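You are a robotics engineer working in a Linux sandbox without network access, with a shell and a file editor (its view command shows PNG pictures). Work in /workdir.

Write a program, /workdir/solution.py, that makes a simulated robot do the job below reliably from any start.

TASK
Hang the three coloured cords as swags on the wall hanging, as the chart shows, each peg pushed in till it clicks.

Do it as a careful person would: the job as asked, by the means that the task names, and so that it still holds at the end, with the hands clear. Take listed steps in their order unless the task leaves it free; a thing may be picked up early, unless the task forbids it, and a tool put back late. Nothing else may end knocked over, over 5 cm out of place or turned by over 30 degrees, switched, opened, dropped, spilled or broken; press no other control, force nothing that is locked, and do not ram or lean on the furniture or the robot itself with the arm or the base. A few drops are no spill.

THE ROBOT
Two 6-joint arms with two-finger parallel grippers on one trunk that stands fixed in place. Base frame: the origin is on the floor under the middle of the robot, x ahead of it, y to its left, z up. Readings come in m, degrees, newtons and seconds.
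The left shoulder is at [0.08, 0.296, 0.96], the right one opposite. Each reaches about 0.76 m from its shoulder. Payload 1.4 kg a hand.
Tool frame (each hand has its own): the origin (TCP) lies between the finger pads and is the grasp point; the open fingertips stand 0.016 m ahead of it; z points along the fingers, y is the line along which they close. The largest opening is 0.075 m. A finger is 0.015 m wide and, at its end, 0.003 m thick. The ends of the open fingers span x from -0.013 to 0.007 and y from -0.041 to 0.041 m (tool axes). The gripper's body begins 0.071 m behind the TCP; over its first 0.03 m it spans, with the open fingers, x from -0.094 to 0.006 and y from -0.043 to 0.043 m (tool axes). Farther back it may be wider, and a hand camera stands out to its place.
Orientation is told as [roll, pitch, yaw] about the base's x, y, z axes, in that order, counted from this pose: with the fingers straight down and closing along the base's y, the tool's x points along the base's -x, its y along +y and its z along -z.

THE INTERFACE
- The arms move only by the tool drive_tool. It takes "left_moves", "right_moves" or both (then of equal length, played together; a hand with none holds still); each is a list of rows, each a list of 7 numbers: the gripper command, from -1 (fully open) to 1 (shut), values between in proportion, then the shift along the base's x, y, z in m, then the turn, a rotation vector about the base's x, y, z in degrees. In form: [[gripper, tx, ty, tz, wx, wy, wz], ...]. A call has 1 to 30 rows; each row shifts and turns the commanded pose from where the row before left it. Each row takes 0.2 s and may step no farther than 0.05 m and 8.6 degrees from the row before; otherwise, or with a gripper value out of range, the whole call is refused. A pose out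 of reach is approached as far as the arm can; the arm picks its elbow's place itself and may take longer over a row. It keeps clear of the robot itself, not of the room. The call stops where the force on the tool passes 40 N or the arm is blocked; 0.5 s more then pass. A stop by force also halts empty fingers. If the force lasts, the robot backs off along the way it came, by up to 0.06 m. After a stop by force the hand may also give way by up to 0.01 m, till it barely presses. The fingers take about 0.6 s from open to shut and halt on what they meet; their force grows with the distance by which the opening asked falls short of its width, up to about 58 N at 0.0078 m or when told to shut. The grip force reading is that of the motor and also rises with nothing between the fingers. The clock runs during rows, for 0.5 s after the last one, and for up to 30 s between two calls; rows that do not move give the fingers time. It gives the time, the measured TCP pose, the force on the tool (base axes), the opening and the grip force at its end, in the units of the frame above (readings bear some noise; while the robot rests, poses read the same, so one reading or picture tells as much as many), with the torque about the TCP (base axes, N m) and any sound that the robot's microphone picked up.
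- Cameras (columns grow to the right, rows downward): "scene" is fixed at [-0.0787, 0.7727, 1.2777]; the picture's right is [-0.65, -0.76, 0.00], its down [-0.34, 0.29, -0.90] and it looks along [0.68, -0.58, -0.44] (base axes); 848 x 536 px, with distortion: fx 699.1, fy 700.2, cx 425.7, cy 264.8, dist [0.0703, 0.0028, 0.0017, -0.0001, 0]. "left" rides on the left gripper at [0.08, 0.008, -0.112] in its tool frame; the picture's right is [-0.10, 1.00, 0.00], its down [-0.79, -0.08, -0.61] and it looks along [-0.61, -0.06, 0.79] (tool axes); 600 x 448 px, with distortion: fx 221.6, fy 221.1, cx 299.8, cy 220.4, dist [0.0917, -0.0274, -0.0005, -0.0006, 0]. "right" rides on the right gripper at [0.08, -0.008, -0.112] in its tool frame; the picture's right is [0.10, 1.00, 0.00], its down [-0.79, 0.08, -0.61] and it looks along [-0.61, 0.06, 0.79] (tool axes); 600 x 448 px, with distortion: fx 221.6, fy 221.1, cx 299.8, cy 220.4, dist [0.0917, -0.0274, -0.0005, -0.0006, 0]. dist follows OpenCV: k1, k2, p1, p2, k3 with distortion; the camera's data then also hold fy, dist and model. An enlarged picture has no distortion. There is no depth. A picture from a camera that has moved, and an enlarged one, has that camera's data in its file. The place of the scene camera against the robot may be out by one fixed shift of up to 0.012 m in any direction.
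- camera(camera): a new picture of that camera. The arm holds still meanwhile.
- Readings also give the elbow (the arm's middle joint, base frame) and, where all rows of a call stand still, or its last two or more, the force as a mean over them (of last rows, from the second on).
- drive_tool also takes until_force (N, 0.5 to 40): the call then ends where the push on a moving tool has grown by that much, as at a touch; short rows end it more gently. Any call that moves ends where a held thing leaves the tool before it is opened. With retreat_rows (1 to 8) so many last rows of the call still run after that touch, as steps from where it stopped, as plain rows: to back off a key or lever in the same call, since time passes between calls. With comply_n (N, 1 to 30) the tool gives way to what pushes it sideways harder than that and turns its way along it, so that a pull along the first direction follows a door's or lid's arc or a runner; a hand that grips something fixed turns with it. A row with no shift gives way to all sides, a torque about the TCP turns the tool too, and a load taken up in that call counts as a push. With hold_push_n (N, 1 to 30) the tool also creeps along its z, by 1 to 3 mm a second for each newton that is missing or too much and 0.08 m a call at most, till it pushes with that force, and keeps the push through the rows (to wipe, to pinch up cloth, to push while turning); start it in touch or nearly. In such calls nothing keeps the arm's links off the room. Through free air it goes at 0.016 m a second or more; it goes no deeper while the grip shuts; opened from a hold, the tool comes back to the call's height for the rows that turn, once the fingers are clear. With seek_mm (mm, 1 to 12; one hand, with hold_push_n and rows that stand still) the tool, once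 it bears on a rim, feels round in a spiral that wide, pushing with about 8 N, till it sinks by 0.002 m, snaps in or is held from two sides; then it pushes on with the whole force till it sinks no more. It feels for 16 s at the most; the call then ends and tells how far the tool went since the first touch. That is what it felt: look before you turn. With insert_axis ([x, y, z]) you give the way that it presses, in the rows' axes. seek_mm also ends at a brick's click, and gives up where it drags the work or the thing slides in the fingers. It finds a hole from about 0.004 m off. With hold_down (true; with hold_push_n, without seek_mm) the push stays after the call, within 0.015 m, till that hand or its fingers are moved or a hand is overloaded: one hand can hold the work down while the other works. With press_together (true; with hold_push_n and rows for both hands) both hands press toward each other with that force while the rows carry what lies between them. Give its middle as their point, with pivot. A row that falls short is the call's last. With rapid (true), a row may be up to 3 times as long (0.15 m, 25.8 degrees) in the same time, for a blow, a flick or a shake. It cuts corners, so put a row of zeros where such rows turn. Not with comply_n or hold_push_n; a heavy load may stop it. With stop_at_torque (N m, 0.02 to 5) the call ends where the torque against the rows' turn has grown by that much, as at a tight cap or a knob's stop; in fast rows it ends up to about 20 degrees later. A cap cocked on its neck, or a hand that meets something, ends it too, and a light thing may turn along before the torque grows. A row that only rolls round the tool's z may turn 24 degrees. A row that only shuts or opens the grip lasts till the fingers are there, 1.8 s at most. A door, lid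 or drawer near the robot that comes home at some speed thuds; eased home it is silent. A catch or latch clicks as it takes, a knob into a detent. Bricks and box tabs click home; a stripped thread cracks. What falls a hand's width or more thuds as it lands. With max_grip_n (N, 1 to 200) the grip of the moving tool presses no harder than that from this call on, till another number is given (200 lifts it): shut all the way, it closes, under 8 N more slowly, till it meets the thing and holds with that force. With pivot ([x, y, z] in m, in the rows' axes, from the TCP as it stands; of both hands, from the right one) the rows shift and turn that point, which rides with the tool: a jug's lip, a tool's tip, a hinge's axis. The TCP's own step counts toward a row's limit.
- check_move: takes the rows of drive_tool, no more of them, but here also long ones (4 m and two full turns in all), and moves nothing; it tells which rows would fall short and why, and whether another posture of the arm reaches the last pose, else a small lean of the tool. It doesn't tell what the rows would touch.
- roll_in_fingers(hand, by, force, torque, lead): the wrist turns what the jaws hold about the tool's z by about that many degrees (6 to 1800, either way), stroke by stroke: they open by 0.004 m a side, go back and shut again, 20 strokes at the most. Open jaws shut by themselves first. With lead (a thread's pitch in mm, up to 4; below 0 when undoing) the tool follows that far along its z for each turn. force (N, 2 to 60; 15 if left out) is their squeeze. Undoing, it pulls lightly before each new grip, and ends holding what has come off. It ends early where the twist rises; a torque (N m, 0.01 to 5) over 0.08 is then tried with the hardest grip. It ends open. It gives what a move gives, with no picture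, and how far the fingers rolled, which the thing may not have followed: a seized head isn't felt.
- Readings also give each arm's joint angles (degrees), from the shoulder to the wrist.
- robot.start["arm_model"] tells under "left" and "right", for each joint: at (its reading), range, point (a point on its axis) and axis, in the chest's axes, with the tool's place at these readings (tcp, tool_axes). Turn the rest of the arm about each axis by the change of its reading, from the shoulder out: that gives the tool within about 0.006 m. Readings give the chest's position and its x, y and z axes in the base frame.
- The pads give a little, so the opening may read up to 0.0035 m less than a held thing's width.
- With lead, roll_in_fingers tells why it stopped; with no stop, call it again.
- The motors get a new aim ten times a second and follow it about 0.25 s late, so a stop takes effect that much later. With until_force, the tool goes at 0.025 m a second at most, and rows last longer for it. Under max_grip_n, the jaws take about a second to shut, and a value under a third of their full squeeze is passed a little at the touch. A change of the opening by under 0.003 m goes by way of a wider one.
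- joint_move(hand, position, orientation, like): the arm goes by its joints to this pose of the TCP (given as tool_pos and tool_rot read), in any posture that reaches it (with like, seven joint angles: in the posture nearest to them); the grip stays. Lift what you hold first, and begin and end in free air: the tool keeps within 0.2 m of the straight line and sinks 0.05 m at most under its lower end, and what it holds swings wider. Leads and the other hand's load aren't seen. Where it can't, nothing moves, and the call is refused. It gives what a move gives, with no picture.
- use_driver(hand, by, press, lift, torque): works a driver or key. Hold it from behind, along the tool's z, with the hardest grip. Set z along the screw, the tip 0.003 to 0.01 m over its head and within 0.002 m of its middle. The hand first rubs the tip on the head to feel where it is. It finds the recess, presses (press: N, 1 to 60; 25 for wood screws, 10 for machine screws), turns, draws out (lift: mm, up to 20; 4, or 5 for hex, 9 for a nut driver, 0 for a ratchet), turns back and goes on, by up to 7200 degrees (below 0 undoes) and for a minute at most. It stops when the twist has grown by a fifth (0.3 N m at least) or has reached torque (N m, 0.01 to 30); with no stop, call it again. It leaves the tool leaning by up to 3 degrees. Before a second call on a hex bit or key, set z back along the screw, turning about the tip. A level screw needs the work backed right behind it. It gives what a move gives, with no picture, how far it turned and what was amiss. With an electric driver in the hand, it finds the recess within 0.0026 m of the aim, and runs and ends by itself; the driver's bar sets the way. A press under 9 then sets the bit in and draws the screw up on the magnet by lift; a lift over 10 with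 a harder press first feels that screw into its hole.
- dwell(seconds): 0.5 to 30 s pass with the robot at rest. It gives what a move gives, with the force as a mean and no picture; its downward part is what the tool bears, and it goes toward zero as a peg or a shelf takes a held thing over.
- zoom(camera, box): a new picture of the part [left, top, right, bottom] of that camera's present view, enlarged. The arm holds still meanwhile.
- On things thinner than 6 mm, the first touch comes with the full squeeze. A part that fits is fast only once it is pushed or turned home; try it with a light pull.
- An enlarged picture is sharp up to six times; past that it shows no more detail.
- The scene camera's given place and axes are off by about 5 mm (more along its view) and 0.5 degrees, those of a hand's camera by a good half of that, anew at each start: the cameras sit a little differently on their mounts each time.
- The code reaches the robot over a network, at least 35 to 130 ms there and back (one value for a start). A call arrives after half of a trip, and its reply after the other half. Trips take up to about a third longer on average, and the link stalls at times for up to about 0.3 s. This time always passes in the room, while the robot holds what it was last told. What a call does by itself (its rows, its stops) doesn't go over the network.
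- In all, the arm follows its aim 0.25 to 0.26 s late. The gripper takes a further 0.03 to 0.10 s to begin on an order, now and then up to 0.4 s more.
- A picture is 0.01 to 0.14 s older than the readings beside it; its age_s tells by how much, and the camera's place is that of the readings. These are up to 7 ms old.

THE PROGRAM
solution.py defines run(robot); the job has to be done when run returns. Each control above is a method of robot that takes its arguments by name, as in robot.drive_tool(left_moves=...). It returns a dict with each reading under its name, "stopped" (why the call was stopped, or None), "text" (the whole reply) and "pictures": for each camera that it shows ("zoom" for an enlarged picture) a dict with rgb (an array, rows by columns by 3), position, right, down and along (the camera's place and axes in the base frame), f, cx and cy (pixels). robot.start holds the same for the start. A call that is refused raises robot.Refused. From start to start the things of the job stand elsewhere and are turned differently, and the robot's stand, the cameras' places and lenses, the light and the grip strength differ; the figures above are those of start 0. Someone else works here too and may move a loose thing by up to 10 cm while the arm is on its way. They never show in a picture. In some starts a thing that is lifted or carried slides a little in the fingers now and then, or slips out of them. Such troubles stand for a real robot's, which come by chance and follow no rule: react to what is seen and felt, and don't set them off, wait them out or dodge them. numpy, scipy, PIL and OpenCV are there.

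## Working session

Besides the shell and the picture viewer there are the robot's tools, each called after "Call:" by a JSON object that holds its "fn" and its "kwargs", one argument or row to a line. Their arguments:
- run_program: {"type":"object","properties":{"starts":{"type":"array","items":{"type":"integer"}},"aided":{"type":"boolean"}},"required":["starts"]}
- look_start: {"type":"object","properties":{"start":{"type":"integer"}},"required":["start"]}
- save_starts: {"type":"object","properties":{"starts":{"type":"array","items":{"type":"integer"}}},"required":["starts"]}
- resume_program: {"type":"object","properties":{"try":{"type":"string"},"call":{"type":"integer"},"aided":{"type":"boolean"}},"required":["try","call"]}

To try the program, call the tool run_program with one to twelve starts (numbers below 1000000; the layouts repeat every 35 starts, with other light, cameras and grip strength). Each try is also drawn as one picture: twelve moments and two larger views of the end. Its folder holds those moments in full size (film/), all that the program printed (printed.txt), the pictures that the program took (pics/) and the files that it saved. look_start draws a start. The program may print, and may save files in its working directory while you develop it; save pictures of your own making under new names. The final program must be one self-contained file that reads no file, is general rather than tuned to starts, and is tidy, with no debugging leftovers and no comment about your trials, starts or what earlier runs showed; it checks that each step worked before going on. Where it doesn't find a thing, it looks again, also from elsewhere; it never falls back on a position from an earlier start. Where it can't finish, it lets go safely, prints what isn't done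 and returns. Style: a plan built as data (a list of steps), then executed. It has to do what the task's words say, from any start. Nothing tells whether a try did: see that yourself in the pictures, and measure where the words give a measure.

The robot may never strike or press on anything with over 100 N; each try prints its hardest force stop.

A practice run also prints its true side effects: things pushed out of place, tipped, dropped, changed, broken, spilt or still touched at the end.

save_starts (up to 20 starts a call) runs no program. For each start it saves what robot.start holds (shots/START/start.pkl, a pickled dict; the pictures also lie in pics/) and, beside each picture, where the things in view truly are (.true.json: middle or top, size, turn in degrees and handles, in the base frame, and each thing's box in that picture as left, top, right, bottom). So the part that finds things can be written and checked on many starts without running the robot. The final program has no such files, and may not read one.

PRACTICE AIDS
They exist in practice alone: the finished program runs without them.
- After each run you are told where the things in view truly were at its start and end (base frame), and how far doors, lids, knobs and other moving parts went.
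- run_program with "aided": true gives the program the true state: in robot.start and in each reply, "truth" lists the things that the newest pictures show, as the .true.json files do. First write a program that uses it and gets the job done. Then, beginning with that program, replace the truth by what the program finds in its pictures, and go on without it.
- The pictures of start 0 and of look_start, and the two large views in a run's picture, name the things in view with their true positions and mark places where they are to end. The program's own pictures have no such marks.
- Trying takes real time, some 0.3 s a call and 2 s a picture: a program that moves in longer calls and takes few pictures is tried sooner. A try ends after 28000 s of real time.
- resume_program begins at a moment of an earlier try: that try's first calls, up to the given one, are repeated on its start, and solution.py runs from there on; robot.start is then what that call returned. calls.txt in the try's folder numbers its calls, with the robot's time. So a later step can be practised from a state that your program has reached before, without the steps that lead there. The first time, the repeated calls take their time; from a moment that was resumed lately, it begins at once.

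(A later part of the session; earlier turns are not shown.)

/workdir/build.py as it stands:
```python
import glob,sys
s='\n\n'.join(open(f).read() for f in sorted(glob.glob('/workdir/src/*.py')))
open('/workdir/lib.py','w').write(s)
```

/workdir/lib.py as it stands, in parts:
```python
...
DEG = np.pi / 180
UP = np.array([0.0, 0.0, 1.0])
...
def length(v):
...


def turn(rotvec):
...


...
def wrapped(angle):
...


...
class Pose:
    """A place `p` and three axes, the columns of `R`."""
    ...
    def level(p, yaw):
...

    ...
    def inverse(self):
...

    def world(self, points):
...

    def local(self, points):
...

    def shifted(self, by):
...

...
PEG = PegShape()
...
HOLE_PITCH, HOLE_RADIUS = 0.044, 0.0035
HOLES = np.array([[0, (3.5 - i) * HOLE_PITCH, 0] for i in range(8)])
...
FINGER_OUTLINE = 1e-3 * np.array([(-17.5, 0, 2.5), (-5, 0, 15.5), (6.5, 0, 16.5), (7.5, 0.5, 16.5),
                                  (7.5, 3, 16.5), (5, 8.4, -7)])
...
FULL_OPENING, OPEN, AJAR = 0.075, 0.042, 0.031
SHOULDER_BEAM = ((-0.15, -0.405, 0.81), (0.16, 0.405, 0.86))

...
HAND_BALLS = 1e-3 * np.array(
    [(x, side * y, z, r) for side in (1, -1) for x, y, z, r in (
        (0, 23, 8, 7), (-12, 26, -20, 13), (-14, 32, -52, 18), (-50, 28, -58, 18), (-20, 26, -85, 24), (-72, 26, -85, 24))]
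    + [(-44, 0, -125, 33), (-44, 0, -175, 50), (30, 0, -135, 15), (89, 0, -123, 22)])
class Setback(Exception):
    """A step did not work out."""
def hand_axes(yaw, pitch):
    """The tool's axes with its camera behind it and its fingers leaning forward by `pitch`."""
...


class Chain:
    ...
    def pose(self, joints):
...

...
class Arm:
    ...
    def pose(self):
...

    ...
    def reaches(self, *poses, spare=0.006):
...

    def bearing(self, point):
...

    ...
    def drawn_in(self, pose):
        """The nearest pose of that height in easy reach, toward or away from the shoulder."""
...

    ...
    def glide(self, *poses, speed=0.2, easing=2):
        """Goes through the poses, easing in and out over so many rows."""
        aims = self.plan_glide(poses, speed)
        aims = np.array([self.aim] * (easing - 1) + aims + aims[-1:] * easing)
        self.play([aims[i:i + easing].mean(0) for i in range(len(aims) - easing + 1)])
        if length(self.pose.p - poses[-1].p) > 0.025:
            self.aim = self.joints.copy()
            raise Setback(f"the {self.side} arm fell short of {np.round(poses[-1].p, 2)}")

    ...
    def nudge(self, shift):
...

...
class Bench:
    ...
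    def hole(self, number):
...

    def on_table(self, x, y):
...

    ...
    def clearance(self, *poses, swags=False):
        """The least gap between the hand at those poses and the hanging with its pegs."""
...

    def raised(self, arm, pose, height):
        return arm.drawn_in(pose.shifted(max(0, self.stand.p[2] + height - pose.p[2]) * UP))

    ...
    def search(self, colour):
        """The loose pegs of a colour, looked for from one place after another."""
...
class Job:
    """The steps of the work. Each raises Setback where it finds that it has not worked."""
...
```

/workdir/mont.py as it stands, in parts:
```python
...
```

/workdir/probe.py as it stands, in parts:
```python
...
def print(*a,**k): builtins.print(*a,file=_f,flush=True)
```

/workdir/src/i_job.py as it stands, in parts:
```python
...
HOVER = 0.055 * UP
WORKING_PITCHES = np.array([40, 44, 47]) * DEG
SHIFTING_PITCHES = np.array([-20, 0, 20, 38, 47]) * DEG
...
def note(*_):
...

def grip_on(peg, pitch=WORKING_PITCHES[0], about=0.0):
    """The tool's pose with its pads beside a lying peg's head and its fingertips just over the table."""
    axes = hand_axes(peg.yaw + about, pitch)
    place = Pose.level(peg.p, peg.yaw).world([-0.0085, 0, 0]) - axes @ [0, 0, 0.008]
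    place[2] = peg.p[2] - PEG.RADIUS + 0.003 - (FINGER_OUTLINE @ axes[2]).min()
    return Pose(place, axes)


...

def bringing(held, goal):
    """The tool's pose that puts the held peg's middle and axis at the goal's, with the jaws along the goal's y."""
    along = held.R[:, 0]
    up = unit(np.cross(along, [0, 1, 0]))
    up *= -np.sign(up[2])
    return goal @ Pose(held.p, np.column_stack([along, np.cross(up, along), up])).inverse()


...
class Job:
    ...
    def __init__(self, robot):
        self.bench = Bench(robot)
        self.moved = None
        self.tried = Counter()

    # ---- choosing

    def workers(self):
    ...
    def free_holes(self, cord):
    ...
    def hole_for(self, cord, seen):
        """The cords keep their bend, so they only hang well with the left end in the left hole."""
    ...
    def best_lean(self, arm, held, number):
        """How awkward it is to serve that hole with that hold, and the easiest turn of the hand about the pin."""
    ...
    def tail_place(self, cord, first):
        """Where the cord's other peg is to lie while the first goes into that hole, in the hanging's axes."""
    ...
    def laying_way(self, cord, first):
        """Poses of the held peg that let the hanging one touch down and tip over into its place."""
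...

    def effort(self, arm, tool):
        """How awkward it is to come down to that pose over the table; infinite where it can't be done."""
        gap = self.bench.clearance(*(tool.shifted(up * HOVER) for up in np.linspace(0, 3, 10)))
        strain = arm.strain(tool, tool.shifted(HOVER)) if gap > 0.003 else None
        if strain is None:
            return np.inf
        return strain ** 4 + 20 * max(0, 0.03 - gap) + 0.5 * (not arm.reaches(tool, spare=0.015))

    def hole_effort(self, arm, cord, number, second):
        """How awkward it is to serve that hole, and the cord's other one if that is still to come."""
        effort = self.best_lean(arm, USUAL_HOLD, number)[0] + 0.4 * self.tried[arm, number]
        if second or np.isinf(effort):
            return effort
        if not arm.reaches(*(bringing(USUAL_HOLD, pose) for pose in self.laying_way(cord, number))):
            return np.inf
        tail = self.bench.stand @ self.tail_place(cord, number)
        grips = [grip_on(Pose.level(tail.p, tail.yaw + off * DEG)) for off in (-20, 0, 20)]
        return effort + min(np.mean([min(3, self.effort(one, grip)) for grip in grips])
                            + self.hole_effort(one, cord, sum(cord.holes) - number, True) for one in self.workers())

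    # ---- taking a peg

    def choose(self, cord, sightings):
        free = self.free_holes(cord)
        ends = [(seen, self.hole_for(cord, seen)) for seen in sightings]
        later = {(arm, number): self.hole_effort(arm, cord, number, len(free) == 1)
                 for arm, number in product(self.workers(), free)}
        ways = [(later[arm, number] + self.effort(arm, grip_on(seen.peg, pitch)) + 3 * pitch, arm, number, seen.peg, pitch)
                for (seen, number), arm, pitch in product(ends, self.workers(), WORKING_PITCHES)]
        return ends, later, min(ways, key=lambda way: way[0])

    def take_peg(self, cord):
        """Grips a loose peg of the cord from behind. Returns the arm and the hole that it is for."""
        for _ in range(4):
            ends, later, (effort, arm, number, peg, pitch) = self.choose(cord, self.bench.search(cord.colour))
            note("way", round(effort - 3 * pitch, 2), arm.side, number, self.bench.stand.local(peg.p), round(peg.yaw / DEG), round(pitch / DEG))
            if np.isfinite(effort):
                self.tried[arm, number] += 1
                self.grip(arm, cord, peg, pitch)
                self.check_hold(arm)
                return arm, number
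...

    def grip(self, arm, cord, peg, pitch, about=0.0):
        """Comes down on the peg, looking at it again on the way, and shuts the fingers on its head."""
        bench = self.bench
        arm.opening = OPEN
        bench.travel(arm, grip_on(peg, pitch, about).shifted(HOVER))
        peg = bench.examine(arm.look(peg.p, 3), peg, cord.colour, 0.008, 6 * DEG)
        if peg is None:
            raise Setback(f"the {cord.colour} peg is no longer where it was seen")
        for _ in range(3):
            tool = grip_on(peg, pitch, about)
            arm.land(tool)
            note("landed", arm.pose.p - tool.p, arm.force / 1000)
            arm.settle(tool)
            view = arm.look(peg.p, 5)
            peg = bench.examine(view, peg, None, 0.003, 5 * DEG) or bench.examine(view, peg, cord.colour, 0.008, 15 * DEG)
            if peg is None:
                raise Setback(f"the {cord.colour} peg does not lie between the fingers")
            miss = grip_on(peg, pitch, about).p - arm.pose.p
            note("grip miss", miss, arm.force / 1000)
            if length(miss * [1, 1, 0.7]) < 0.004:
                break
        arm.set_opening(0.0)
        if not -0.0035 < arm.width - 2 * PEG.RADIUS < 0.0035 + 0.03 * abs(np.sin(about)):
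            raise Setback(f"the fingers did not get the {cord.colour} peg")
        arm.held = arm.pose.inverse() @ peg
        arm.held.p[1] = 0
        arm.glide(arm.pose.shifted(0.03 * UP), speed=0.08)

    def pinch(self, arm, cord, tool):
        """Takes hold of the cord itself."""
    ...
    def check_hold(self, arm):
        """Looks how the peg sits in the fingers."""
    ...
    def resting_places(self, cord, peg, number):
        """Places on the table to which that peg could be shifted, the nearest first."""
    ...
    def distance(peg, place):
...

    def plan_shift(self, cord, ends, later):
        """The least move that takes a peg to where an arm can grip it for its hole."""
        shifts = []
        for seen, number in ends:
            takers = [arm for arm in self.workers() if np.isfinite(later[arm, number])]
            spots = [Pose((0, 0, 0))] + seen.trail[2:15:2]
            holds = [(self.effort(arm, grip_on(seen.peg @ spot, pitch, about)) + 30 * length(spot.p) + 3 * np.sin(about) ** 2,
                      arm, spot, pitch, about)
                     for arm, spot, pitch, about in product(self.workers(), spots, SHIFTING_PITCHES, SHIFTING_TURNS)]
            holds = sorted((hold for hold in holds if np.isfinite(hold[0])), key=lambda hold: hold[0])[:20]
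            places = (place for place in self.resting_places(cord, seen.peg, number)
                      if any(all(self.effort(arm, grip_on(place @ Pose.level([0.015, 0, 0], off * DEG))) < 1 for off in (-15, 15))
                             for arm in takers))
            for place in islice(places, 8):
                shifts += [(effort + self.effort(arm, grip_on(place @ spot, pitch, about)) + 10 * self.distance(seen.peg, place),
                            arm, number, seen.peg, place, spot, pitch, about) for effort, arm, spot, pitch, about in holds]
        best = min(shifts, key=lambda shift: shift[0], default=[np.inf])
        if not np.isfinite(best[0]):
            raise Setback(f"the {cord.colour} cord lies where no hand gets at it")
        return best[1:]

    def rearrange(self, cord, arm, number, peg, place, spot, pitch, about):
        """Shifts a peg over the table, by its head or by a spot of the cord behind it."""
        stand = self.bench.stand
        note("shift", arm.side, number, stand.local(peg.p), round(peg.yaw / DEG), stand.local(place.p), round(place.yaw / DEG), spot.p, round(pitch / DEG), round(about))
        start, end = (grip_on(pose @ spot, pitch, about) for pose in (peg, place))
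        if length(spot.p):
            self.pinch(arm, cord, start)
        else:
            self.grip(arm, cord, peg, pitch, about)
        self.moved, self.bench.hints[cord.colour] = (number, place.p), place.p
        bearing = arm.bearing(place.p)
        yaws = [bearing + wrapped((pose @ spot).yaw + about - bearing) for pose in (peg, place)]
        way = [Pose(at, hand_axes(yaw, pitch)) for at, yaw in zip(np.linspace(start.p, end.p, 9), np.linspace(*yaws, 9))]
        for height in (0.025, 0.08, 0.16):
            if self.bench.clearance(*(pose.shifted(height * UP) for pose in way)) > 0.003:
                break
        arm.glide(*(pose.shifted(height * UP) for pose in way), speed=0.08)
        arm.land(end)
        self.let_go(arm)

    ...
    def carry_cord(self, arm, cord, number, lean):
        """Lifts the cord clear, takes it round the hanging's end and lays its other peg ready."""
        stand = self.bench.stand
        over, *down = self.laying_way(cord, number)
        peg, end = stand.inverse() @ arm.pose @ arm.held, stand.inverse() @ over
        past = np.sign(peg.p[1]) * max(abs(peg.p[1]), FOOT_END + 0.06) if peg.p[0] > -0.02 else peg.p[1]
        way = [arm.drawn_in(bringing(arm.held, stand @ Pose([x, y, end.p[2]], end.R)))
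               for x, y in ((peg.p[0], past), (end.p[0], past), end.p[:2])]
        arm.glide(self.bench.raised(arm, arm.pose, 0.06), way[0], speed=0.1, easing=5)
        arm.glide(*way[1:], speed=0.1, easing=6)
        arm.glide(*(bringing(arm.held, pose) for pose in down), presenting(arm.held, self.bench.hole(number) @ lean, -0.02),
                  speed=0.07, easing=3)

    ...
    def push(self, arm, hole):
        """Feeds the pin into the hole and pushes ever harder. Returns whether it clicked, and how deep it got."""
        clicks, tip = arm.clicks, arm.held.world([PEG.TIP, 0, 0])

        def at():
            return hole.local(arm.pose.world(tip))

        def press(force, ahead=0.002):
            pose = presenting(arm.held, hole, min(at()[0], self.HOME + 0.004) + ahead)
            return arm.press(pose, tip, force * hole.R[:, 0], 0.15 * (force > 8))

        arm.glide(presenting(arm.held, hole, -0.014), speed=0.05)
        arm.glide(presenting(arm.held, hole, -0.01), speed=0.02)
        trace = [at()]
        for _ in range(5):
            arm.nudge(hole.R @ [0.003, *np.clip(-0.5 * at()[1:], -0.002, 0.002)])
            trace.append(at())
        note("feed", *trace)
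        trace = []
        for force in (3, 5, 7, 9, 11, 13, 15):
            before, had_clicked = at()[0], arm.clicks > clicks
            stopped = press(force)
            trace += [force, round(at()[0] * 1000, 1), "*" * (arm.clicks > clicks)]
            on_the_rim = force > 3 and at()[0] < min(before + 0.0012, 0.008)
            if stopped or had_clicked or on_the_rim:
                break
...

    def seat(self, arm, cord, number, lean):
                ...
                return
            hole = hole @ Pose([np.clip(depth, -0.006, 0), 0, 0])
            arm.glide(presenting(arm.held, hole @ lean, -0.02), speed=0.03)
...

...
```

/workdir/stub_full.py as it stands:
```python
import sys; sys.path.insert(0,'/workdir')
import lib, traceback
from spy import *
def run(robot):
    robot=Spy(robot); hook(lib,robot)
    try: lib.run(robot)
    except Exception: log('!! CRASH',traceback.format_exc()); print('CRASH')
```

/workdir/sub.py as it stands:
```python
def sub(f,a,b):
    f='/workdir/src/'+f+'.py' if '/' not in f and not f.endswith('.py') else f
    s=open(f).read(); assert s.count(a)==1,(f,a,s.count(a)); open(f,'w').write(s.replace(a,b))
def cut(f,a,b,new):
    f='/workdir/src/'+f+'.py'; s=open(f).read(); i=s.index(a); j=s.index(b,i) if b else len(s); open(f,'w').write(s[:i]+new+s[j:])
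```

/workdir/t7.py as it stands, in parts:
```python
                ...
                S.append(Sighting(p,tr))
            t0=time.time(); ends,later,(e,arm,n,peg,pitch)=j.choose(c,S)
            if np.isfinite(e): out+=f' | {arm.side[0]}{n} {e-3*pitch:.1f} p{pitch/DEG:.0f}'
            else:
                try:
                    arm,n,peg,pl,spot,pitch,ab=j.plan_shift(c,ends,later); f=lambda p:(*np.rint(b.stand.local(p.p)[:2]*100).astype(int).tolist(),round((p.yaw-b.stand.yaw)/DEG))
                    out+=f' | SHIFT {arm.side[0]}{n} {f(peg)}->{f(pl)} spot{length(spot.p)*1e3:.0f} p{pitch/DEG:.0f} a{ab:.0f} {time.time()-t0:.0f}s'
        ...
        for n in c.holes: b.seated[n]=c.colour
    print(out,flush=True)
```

```bash
cd /workdir && python3 - <<'E'
import re,collections
D=collections.defaultdict(str)
for l in open('runs/017_start10/log.txt'):
    w=l.split(); m=re.search(r'short by ([\d.]+) m',l)
    D[w[0],w[1]]+=(f' | {w[2]}:' if w[3]=='-0.014' else '')+' '+(m[1] if m else 'ok')+('' if w[4]=='True' else 'x')+('+' if w[5]=='True' else '')
for k,v in D.items(): print(k,v)
E
python3 mont.py v/m.png 2 1 runs/017_start10/film/11*.png shots/10/pics/000_left.png
```

```text
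('1', '20')  | 0: ok+ ok+ | 25: 0.003 ok | -25: ok+ ok+
('1', '25')  | 0: 0.015 ok+ | 25: 0.015 ok | -25: 0.015 ok+
('1', '32')  | 0: 0.077 0.015 | 25: 0.03 0.014 | -25: 0.031 0.016
('1', '40')  | 0: 0.091 0.031 | 25: 0.044x 0.031 | -25: 0.046 0.036
('2', '20')  | 0: ok ok | 25: ok+ ok+ | -25: 0.01+ ok+
('2', '25')  | 0: 0.008 ok | 25: ok ok+ | -25: 0.02 0.006+
('2', '32')  | 0: 0.022 0.009 | 25: 0.011 ok | -25: 0.031 0.019
('2', '40')  | 0: 0.034 0.021 | 25: 0.029 0.012 | -25: 0.042 0.032
('4', '20')  | 0: ok+ ok+ | 25: ok+ ok+ | -25: ok+ ok+
('4', '25')  | 0: ok ok+ | 25: ok+ ok+ | -25: ok ok+
('4', '32')  | 0: ok ok | 25: ok ok+ | -25: 0.006 ok
('4', '40')  | 0: 0.012 ok | 25: 0.012 ok | -25: 0.02x 0.008
('5', '20')  | 0: ok+ ok+ | 25: ok+ ok+ | -25: ok+ ok+
('5', '25')  | 0: ok+ ok+ | 25: ok+ ok+ | -25: ok ok+
('5', '32')  | 0: ok+ ok+ | 25: ok+ ok+ | -25: ok ok
('5', '40')  | 0: ok ok+ | 25: ok+ ok+ | -25: 0.018 ok
```

View /workdir/v/m.png

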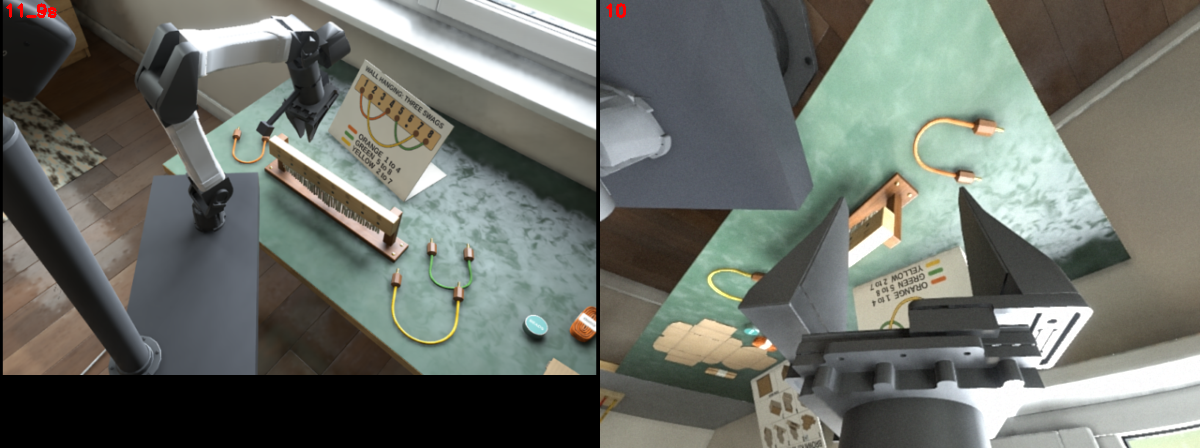

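```bash
cd /workdir && python3 - <<'E'
from sub import *
sub('g_arm','(0.16, 0.405, 0.86))','(0.16, 0.405, 0.865))')
cut('i_job','WORKING_PITCHES =','LEANS =','''
# A way to hold a peg: how far the fingers lean forward, how far behind its middle, and how far turned.
Grip = namedtuple("Grip", "pitch behind about", defaults=(0.0085, 0.0))
WORKING_GRIPS = (Grip(40 * DEG), Grip(44 * DEG), Grip(47 * DEG), Grip(31 * DEG, 0.012), Grip(22 * DEG, 0.015))
SHIFTING_GRIPS = [Grip(pitch * DEG, about=about * DEG)
                  for pitch, about in product((-20, 0, 20, 38, 47), (0, 180, 20, -20, 35, -35, 50, -50))]
''')
cut('i_job','def grip_on(','def bringing','''def grip_on(peg, grip=WORKING_GRIPS[0]):
    """The tool's pose with its pads beside a lying peg's head and its fingertips just over the table."""
    axes = hand_axes(peg.yaw + grip.about, grip.pitch)
    place = Pose.level(peg.p, peg.yaw).world([-grip.behind, 0, 0]) - axes @ [0, 0, 0.008]
    place[2] = peg.p[2] - PEG.RADIUS + 0.003 - (FINGER_OUTLINE @ axes[2]).min()
    return Pose(place, axes)


def hold_of(grip):
    """The peg's pose in the tool's axes that this grip should give."""
    return grip_on(Pose((0, 0, 0)), grip).inverse()


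''')
cut('i_job','    def effort(self','    def grip(self','''    def effort(self, arm, tool):
        """How awkward it is to come down to that pose over the table; infinite where it can't be done."""
        way = [tool.shifted(up * HOVER) for up in np.linspace(0, 3, 12)]
        gap = self.bench.clearance(*way)
        strain = arm.strain(tool, tool.shifted(HOVER), tool.shifted(1.5 * HOVER)) if gap > 0.003 else None
        if strain is None:
            return np.inf
        return (strain ** 4 + 20 * max(0, 0.03 - gap) + 0.5 * (not arm.reaches(tool, spare=0.015))
                + min(0, self.bench.gap_to_swags(*way) / 0.012) ** 2)

    def hole_effort(self, arm, cord, number, grip, second):
        """How awkward it is to serve that hole with that grip, and the cord's other one if that is still to come."""
        key = (arm, number, grip, second)
        if key not in self.hole_efforts:
            effort = self.best_lean(arm, hold_of(grip), number)[0] + 0.2 * WORKING_GRIPS.index(grip)
            if np.isfinite(effort) and not second:
                lays = arm.reaches(*(bringing(hold_of(grip), pose) for pose in self.laying_way(cord, number)))
                effort += self.tail_effort(cord, number) if lays else np.inf
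            self.hole_efforts[key] = effort
        return self.hole_efforts[key]

    def tail_effort(self, cord, first):
        if first not in self.tail_efforts:
            tail = self.bench.stand @ self.tail_place(cord, first)
            self.tail_efforts[first] = np.mean([
                min(4, *(self.effort(arm, grip_on(Pose.level(tail.p, tail.yaw + off * DEG), grip))
                         + self.hole_effort(arm, cord, sum(cord.holes) - first, grip, True)
                         for arm, grip in product(self.workers(), WORKING_GRIPS))) for off in (-20, 0, 20)])
        return self.tail_efforts[first]

    # ---- taking a peg

    def choose(self, cord, ends):
        """The easiest way to take one of the ends. A way counts as harder each time it has failed."""
        second = len(self.free_holes(cord)) == 1
        ways = [(self.hole_effort(arm, cord, number, grip, second) + self.effort(arm, grip_on(seen.peg, grip))
                 + 0.3 * self.tried[arm, number] + 0.5 * self.tried[number, grip.behind], arm, number, seen.peg, grip)
                for (seen, number), arm, grip in product(ends, self.workers(), WORKING_GRIPS)]
        return min(ways, key=lambda way: way[0])

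    def take_peg(self, cord):
        """Grips a loose peg of the cord from behind. Returns the arm and the hole that it is for."""
        for _ in range(4):
            ends = [(seen, self.hole_for(cord, seen)) for seen in self.bench.search(cord.colour)]
            effort, arm, number, peg, grip = self.choose(cord, ends)
            note("way", round(effort, 2), arm.side, number, self.bench.stand.local(peg.p), round(peg.yaw / DEG), round(grip.pitch / DEG))
            if np.isfinite(effort):
                self.tried.update([(arm, number), (number, grip.behind)])
                self.grip(arm, cord, peg, grip)
                self.check_hold(arm)
                return arm, number
            self.rearrange(cord, *self.plan_shift(cord, ends))
        raise Setback(f"no {cord.colour} peg lies so that it can be taken")

''')
sub('i_job','''        self.tried = Counter()
''','''        self.tried = Counter()
        self.hole_efforts, self.tail_efforts = {}, {}
''')
s=open('src/i_job.py').read()
s=s.replace('def grip(self, arm, cord, peg, pitch, about=0.0)','def grip(self, arm, cord, peg, grip)').replace('grip_on(peg, pitch, about)','grip_on(peg, grip)')
open('src/i_job.py','w').write(s)
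cut('i_job','    def plan_shift(','''        self.moved, self.bench.hints''','''    def plan_shift(self, cord, ends):
        """The least move that takes a peg to where an arm can grip it for its hole."""
        shifts, second = [], len(self.free_holes(cord)) == 1
        for seen, number in ends:
            takers = [(arm, min(WORKING_GRIPS, key=lambda grip: self.hole_effort(arm, cord, number, grip, second)))
                      for arm in self.workers()]
            takers = [(arm, grip) for arm, grip in takers if np.isfinite(self.hole_effort(arm, cord, number, grip, second))]
            spots = [Pose((0, 0, 0))] + seen.trail[2:15:2]
            holds = [(self.effort(arm, grip_on(seen.peg @ spot, grip)) + 30 * length(spot.p) + 3 * np.sin(grip.about) ** 2,
                      arm, spot, grip) for arm, spot, grip in product(self.workers(), spots, SHIFTING_GRIPS)]
            holds = sorted((hold for hold in holds if np.isfinite(hold[0])), key=lambda hold: hold[0])[:20]
            places = (place for place in self.resting_places(cord, seen.peg, number)
                      if any(all(self.effort(arm, grip_on(place @ Pose.level([0.015, 0, 0], off * DEG), grip)) < 1
                                 for off in (-15, 15)) for arm, grip in takers))
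            for place in islice(places, 8):
                shifts += [(effort + self.effort(arm, grip_on(place @ spot, grip)) + 10 * self.distance(seen.peg, place),
                            arm, number, seen.peg, place, spot, grip) for effort, arm, spot, grip in holds]
        best = min(shifts, key=lambda shift: shift[0], default=[np.inf])
        if not np.isfinite(best[0]):
            raise Setback(f"the {cord.colour} cord lies where no hand gets at it")
        return best[1:]

    def rearrange(self, cord, arm, number, peg, place, spot, grip):
        """Shifts a peg over the table, by its head or by a spot of the cord behind it."""
        stand = self.bench.stand
        note("shift", arm.side, number, stand.local(peg.p), round(peg.yaw / DEG), stand.local(place.p), round(place.yaw / DEG), spot.p, round(grip.pitch / DEG), round(grip.about / DEG))
        start, end = (grip_on(pose @ spot, grip) for pose in (peg, place))
        if length(spot.p):
            self.pinch(arm, cord, start)
        else:
            self.grip(arm, cord, peg, grip)
''')
sub('i_job','(pose @ spot).yaw + about - bearing','(pose @ spot).yaw + grip.about - bearing')
sub('i_job','hand_axes(yaw, pitch)) for at, yaw','hand_axes(yaw, grip.pitch)) for at, yaw')
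sub('i_job','''        way = [arm.drawn_in(bringing(arm.held, stand @ Pose([x, y, end.p[2]], end.R)))
               for x, y in ((peg.p[0], past), (end.p[0], past), end.p[:2])]
''','''        way = []
        for place in stand.world([(peg.p[0], past, end.p[2]), (end.p[0], past, end.p[2])]):
            askew = wrapped(arm.bearing(place) - over.yaw)
            easier = turn((askew - np.clip(askew, -30 * DEG, 30 * DEG)) * UP)
            way.append(arm.drawn_in(bringing(arm.held, Pose(place, easier @ over.R))))
        way.append(arm.drawn_in(bringing(arm.held, over)))
''')
sub('i_job','''        for _ in range(5):
            arm.nudge(hole.R @ [0.003, *np.clip(-0.5 * at()[1:], -0.002, 0.002)])
            trace.append(at())
''','''        for due in at()[0] + 0.003 * np.arange(1, 9):
            arm.nudge(hole.R @ [0.003, *np.clip(-0.5 * at()[1:], -0.002, 0.002)])
            trace.append(at())
            if not due - 0.004 < at()[0] < 0.007:
                break
''')
sub('i_job','np.clip(depth, -0.006, 0)','np.clip(depth + 0.002, -0.006, 0.004)')
sub('h_bench','''    def raised(self''','''    def gap_to_swags(self, *poses):
        """The least gap between the hand at those poses and the cords that hang; below 0 it bends them."""
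        balls = np.array([self.stand.local(pose.world(HAND_BALLS[:, :3])) for pose in poses])
        angles, gaps = np.linspace(0, np.pi, 24), [np.inf]
        for a, b in combinations(self.seated, 2):
            if self.seated[a] == self.seated[b]:
                middle, half = (HOLES[a - 1, 1] + HOLES[b - 1, 1]) / 2, abs(a - b) * HOLE_PITCH / 2
                swag = np.column_stack([-0.032 - (0.042 + half / 2) * np.sin(angles), middle + half * np.cos(angles),
                                        -0.025 * np.sin(angles)])
                gaps.append((length(balls[:, :, None] - swag).min(2) - HAND_BALLS[:, 3]).min())
        return min(gaps)

    def raised(self''')
sub('t7.py',"ends,later,(e,arm,n,peg,pitch)=j.choose(c,S)","ends=[(x,j.hole_for(c,x)) for x in S]; e,arm,n,peg,g=j.choose(c,ends); pitch=g.pitch")
sub('t7.py',"{e-3*pitch:.1f}","{e:.1f}")
sub('t7.py',"arm,n,peg,pl,spot,pitch,ab=j.plan_shift(c,ends,later);","arm,n,peg,pl,spot,(pitch,_,ab)=j.plan_shift(c,ends);")
sub('t7.py',"    print(out,flush=True)","    print(out,*[f'{j.tail_efforts.get(n,-1):.1f}' for n in (2,7)],flush=True)")
E
python3 build.py; time python3 t7.py
```

```text
0 0.51 0.21 | l1 0.1 p40 | SHIFT r8 (21, -35, -19)->(13, -38, -20) spot0 p47 a1 6s | ? -1.0 -1.0
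1 0.47 0.11 | l1 0.0 p40 | r8 0.0 p40 | l2 0.2 p40 0.1 0.3
2 0.47 0.26 | l4 0.1 p40 | r8 0.2 p40 | l2 0.1 p40 0.1 0.2
3 0.47 0.06 | l1 0.0 p40 | r8 0.0 p40 | r7 0.2 p40 0.1 0.2
4 0.47 0.11 | l1 0.0 p40 | r8 0.0 p40 | r7 0.3 p40 0.1 0.3
5 0.47 0.06 | l1 0.0 p40 | SHIFT r8 (11, -24, -38)->(13, -26, 0) spot0 p20 a1 3s | r7 0.2 p40 0.1 0.2
6 0.47 0.06 | l1 0.0 p40 | r8 0.0 p40 | r7 0.2 p40 0.1 0.2
7 0.47 -0.04 | l1 0.0 p40 | r8 0.0 p40 | r7 0.1 p40 0.3 0.1
8 0.47 0.16 | l1 0.0 p40 | r8 0.1 p40 | l7 0.3 p40 0.1 0.2
9 ?
10 ?
11 0.51 0.11 | l1 0.0 p40 | r8 0.2 p44 | l2 0.2 p40 0.1 0.3
12 0.47 0.16 | l1 0.0 p40 | r8 0.1 p40 | l2 0.2 p40 0.1 0.2
13 0.47 0.11 | l1 0.0 p40 | r8 0.0 p40 | l2 0.2 p40 0.1 0.3
14 0.47 0.21 | l4 0.1 p40 | r8 0.1 p40 | l7 0.4 p40 0.1 0.2
15 0.47 -0.04 | l1 0.0 p40 | ? | r7 0.2 p40 0.3 0.1
16 0.47 0.21 | l1 0.1 p40 | r8 0.2 p40 | l2 0.1 p40 0.1 0.2
17 0.47 -0.04 | l1 0.0 p40 | r8 0.0 p40 | r7 0.1 p40 0.3 0.1
18 0.47 0.16 | l1 0.0 p40 | r8 0.1 p40 | l2 0.3 p40 0.1 0.2
19 0.47 0.21 | l1 0.1 p40 | r8 0.2 p40 | l2 0.1 p40 0.1 0.2
20 0.51 0.16 | l1 0.0 p40 | r8 0.1 p40 | l2 0.5 p47 0.1 0.2
21 0.47 0.06 | l1 0.0 p40 | ? | r7 0.2 p40 0.1 0.2
22 0.47 0.16 | l1 0.1 p40 | r8 0.1 p40 | l2 0.2 p40 0.1 0.2
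23 0.47 -0.04 | l1 0.0 p40 | r8 0.0 p40 | ? -1.0 -1.0
24 0.51 0.16 | l1 0.0 p40 | ? | l2 0.5 p40 0.1 0.2
25 0.47 -0.04 | l1 0.0 p40 | r8 0.0 p40 | r7 0.1 p40 0.3 0.1
26 0.47 0.16 | l1 0.0 p40 | r5 0.1 p40 | l7 0.3 p40 0.1 0.2
27 0.51 0.16 | l1 0.0 p40 | SHIFT r8 (22, -21, 8)->(13, -26, 20) spot49 p47 a0 4s | l2 0.3 p44 0.1 0.2
28 ?
29 0.47 0.11 | l1 0.0 p40 | r8 0.0 p40 | r7 0.3 p40 0.1 0.3
30 ?
31 0.51 0.21 | l1 0.1 p40 | ? | l2 0.4 p40 0.1 0.2
32 0.47 0.06 | l1 0.0 p40 | r8 0.0 p40 | r7 0.2 p40 0.1 0.2
33 0.47 -0.04 | l1 0.0 p40 | r5 0.4 p44 | r7 0.1 p40 0.3 0.1
34 0.47 0.06 | l1 0.0 p40 | ? | l2 0.2 p40 0.1 0.2
real	2m46.016s
user	2m44.571s
sys	0m0.130s
```

```bash
cd /workdir && python3 - <<'E'
from sub import *
sub('g_arm','''        if length(self.pose.p - poses[-1].p) > 0.025:
''','''        if length(self.pose.p - poses[-1].p) > 0.025:
            note("short", self.pose.p - poses[-1].p, np.degrees(self.joints) / 1000, np.degrees(self.aim) / 1000, self.force / 1000)
''')
E
python3 build.py; cp stub_full.py solution.py; python3 - <<'E'
from dev import *; from lib import *
class R: pass
r=R(); r.start=start(6); j=Job(r); b=j.bench; b.stand=Pose([.465,.06,.825]); b.seated={1:'o',4:'o',5:'g',8:'g'}
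for x,y,yaw in ((-.073,-.136,-7),(-.1,0,27),(-.09,0.02,27),(-.1,-.18,4),(-.12,-.16,20),(-.12,-.2,13)):
    print(x,y,[round(b.gap_to_swags(*[grip_on(Pose.level(b.on_table(x,y),yaw*DEG),g).shifted(u*HOVER) for u in np.linspace(0,3,12)]),3) for g in WORKING_GRIPS])
E
```

```text
-0.073 -0.136 [np.float64(-0.014), np.float64(-0.014), np.float64(-0.011), np.float64(-0.009), np.float64(-0.005)]
-0.1 0 [np.float64(0.002), np.float64(0.004), np.float64(0.005), np.float64(-0.001), np.float64(-0.004)]
-0.09 0.02 [np.float64(0.008), np.float64(0.01), np.float64(0.011), np.float64(0.0), np.float64(-0.008)]
-0.1 -0.18 [np.float64(0.018), np.float64(0.022), np.float64(0.025), np.float64(0.01), np.float64(0.003)]
-0.12 -0.16 [np.float64(0.031), np.float64(0.037), np.float64(0.037), np.float64(0.022), np.float64(0.012)]
-0.12 -0.2 [np.float64(0.05), np.float64(0.055), np.float64(0.058), np.float64(0.041), np.float64(0.033)]
```

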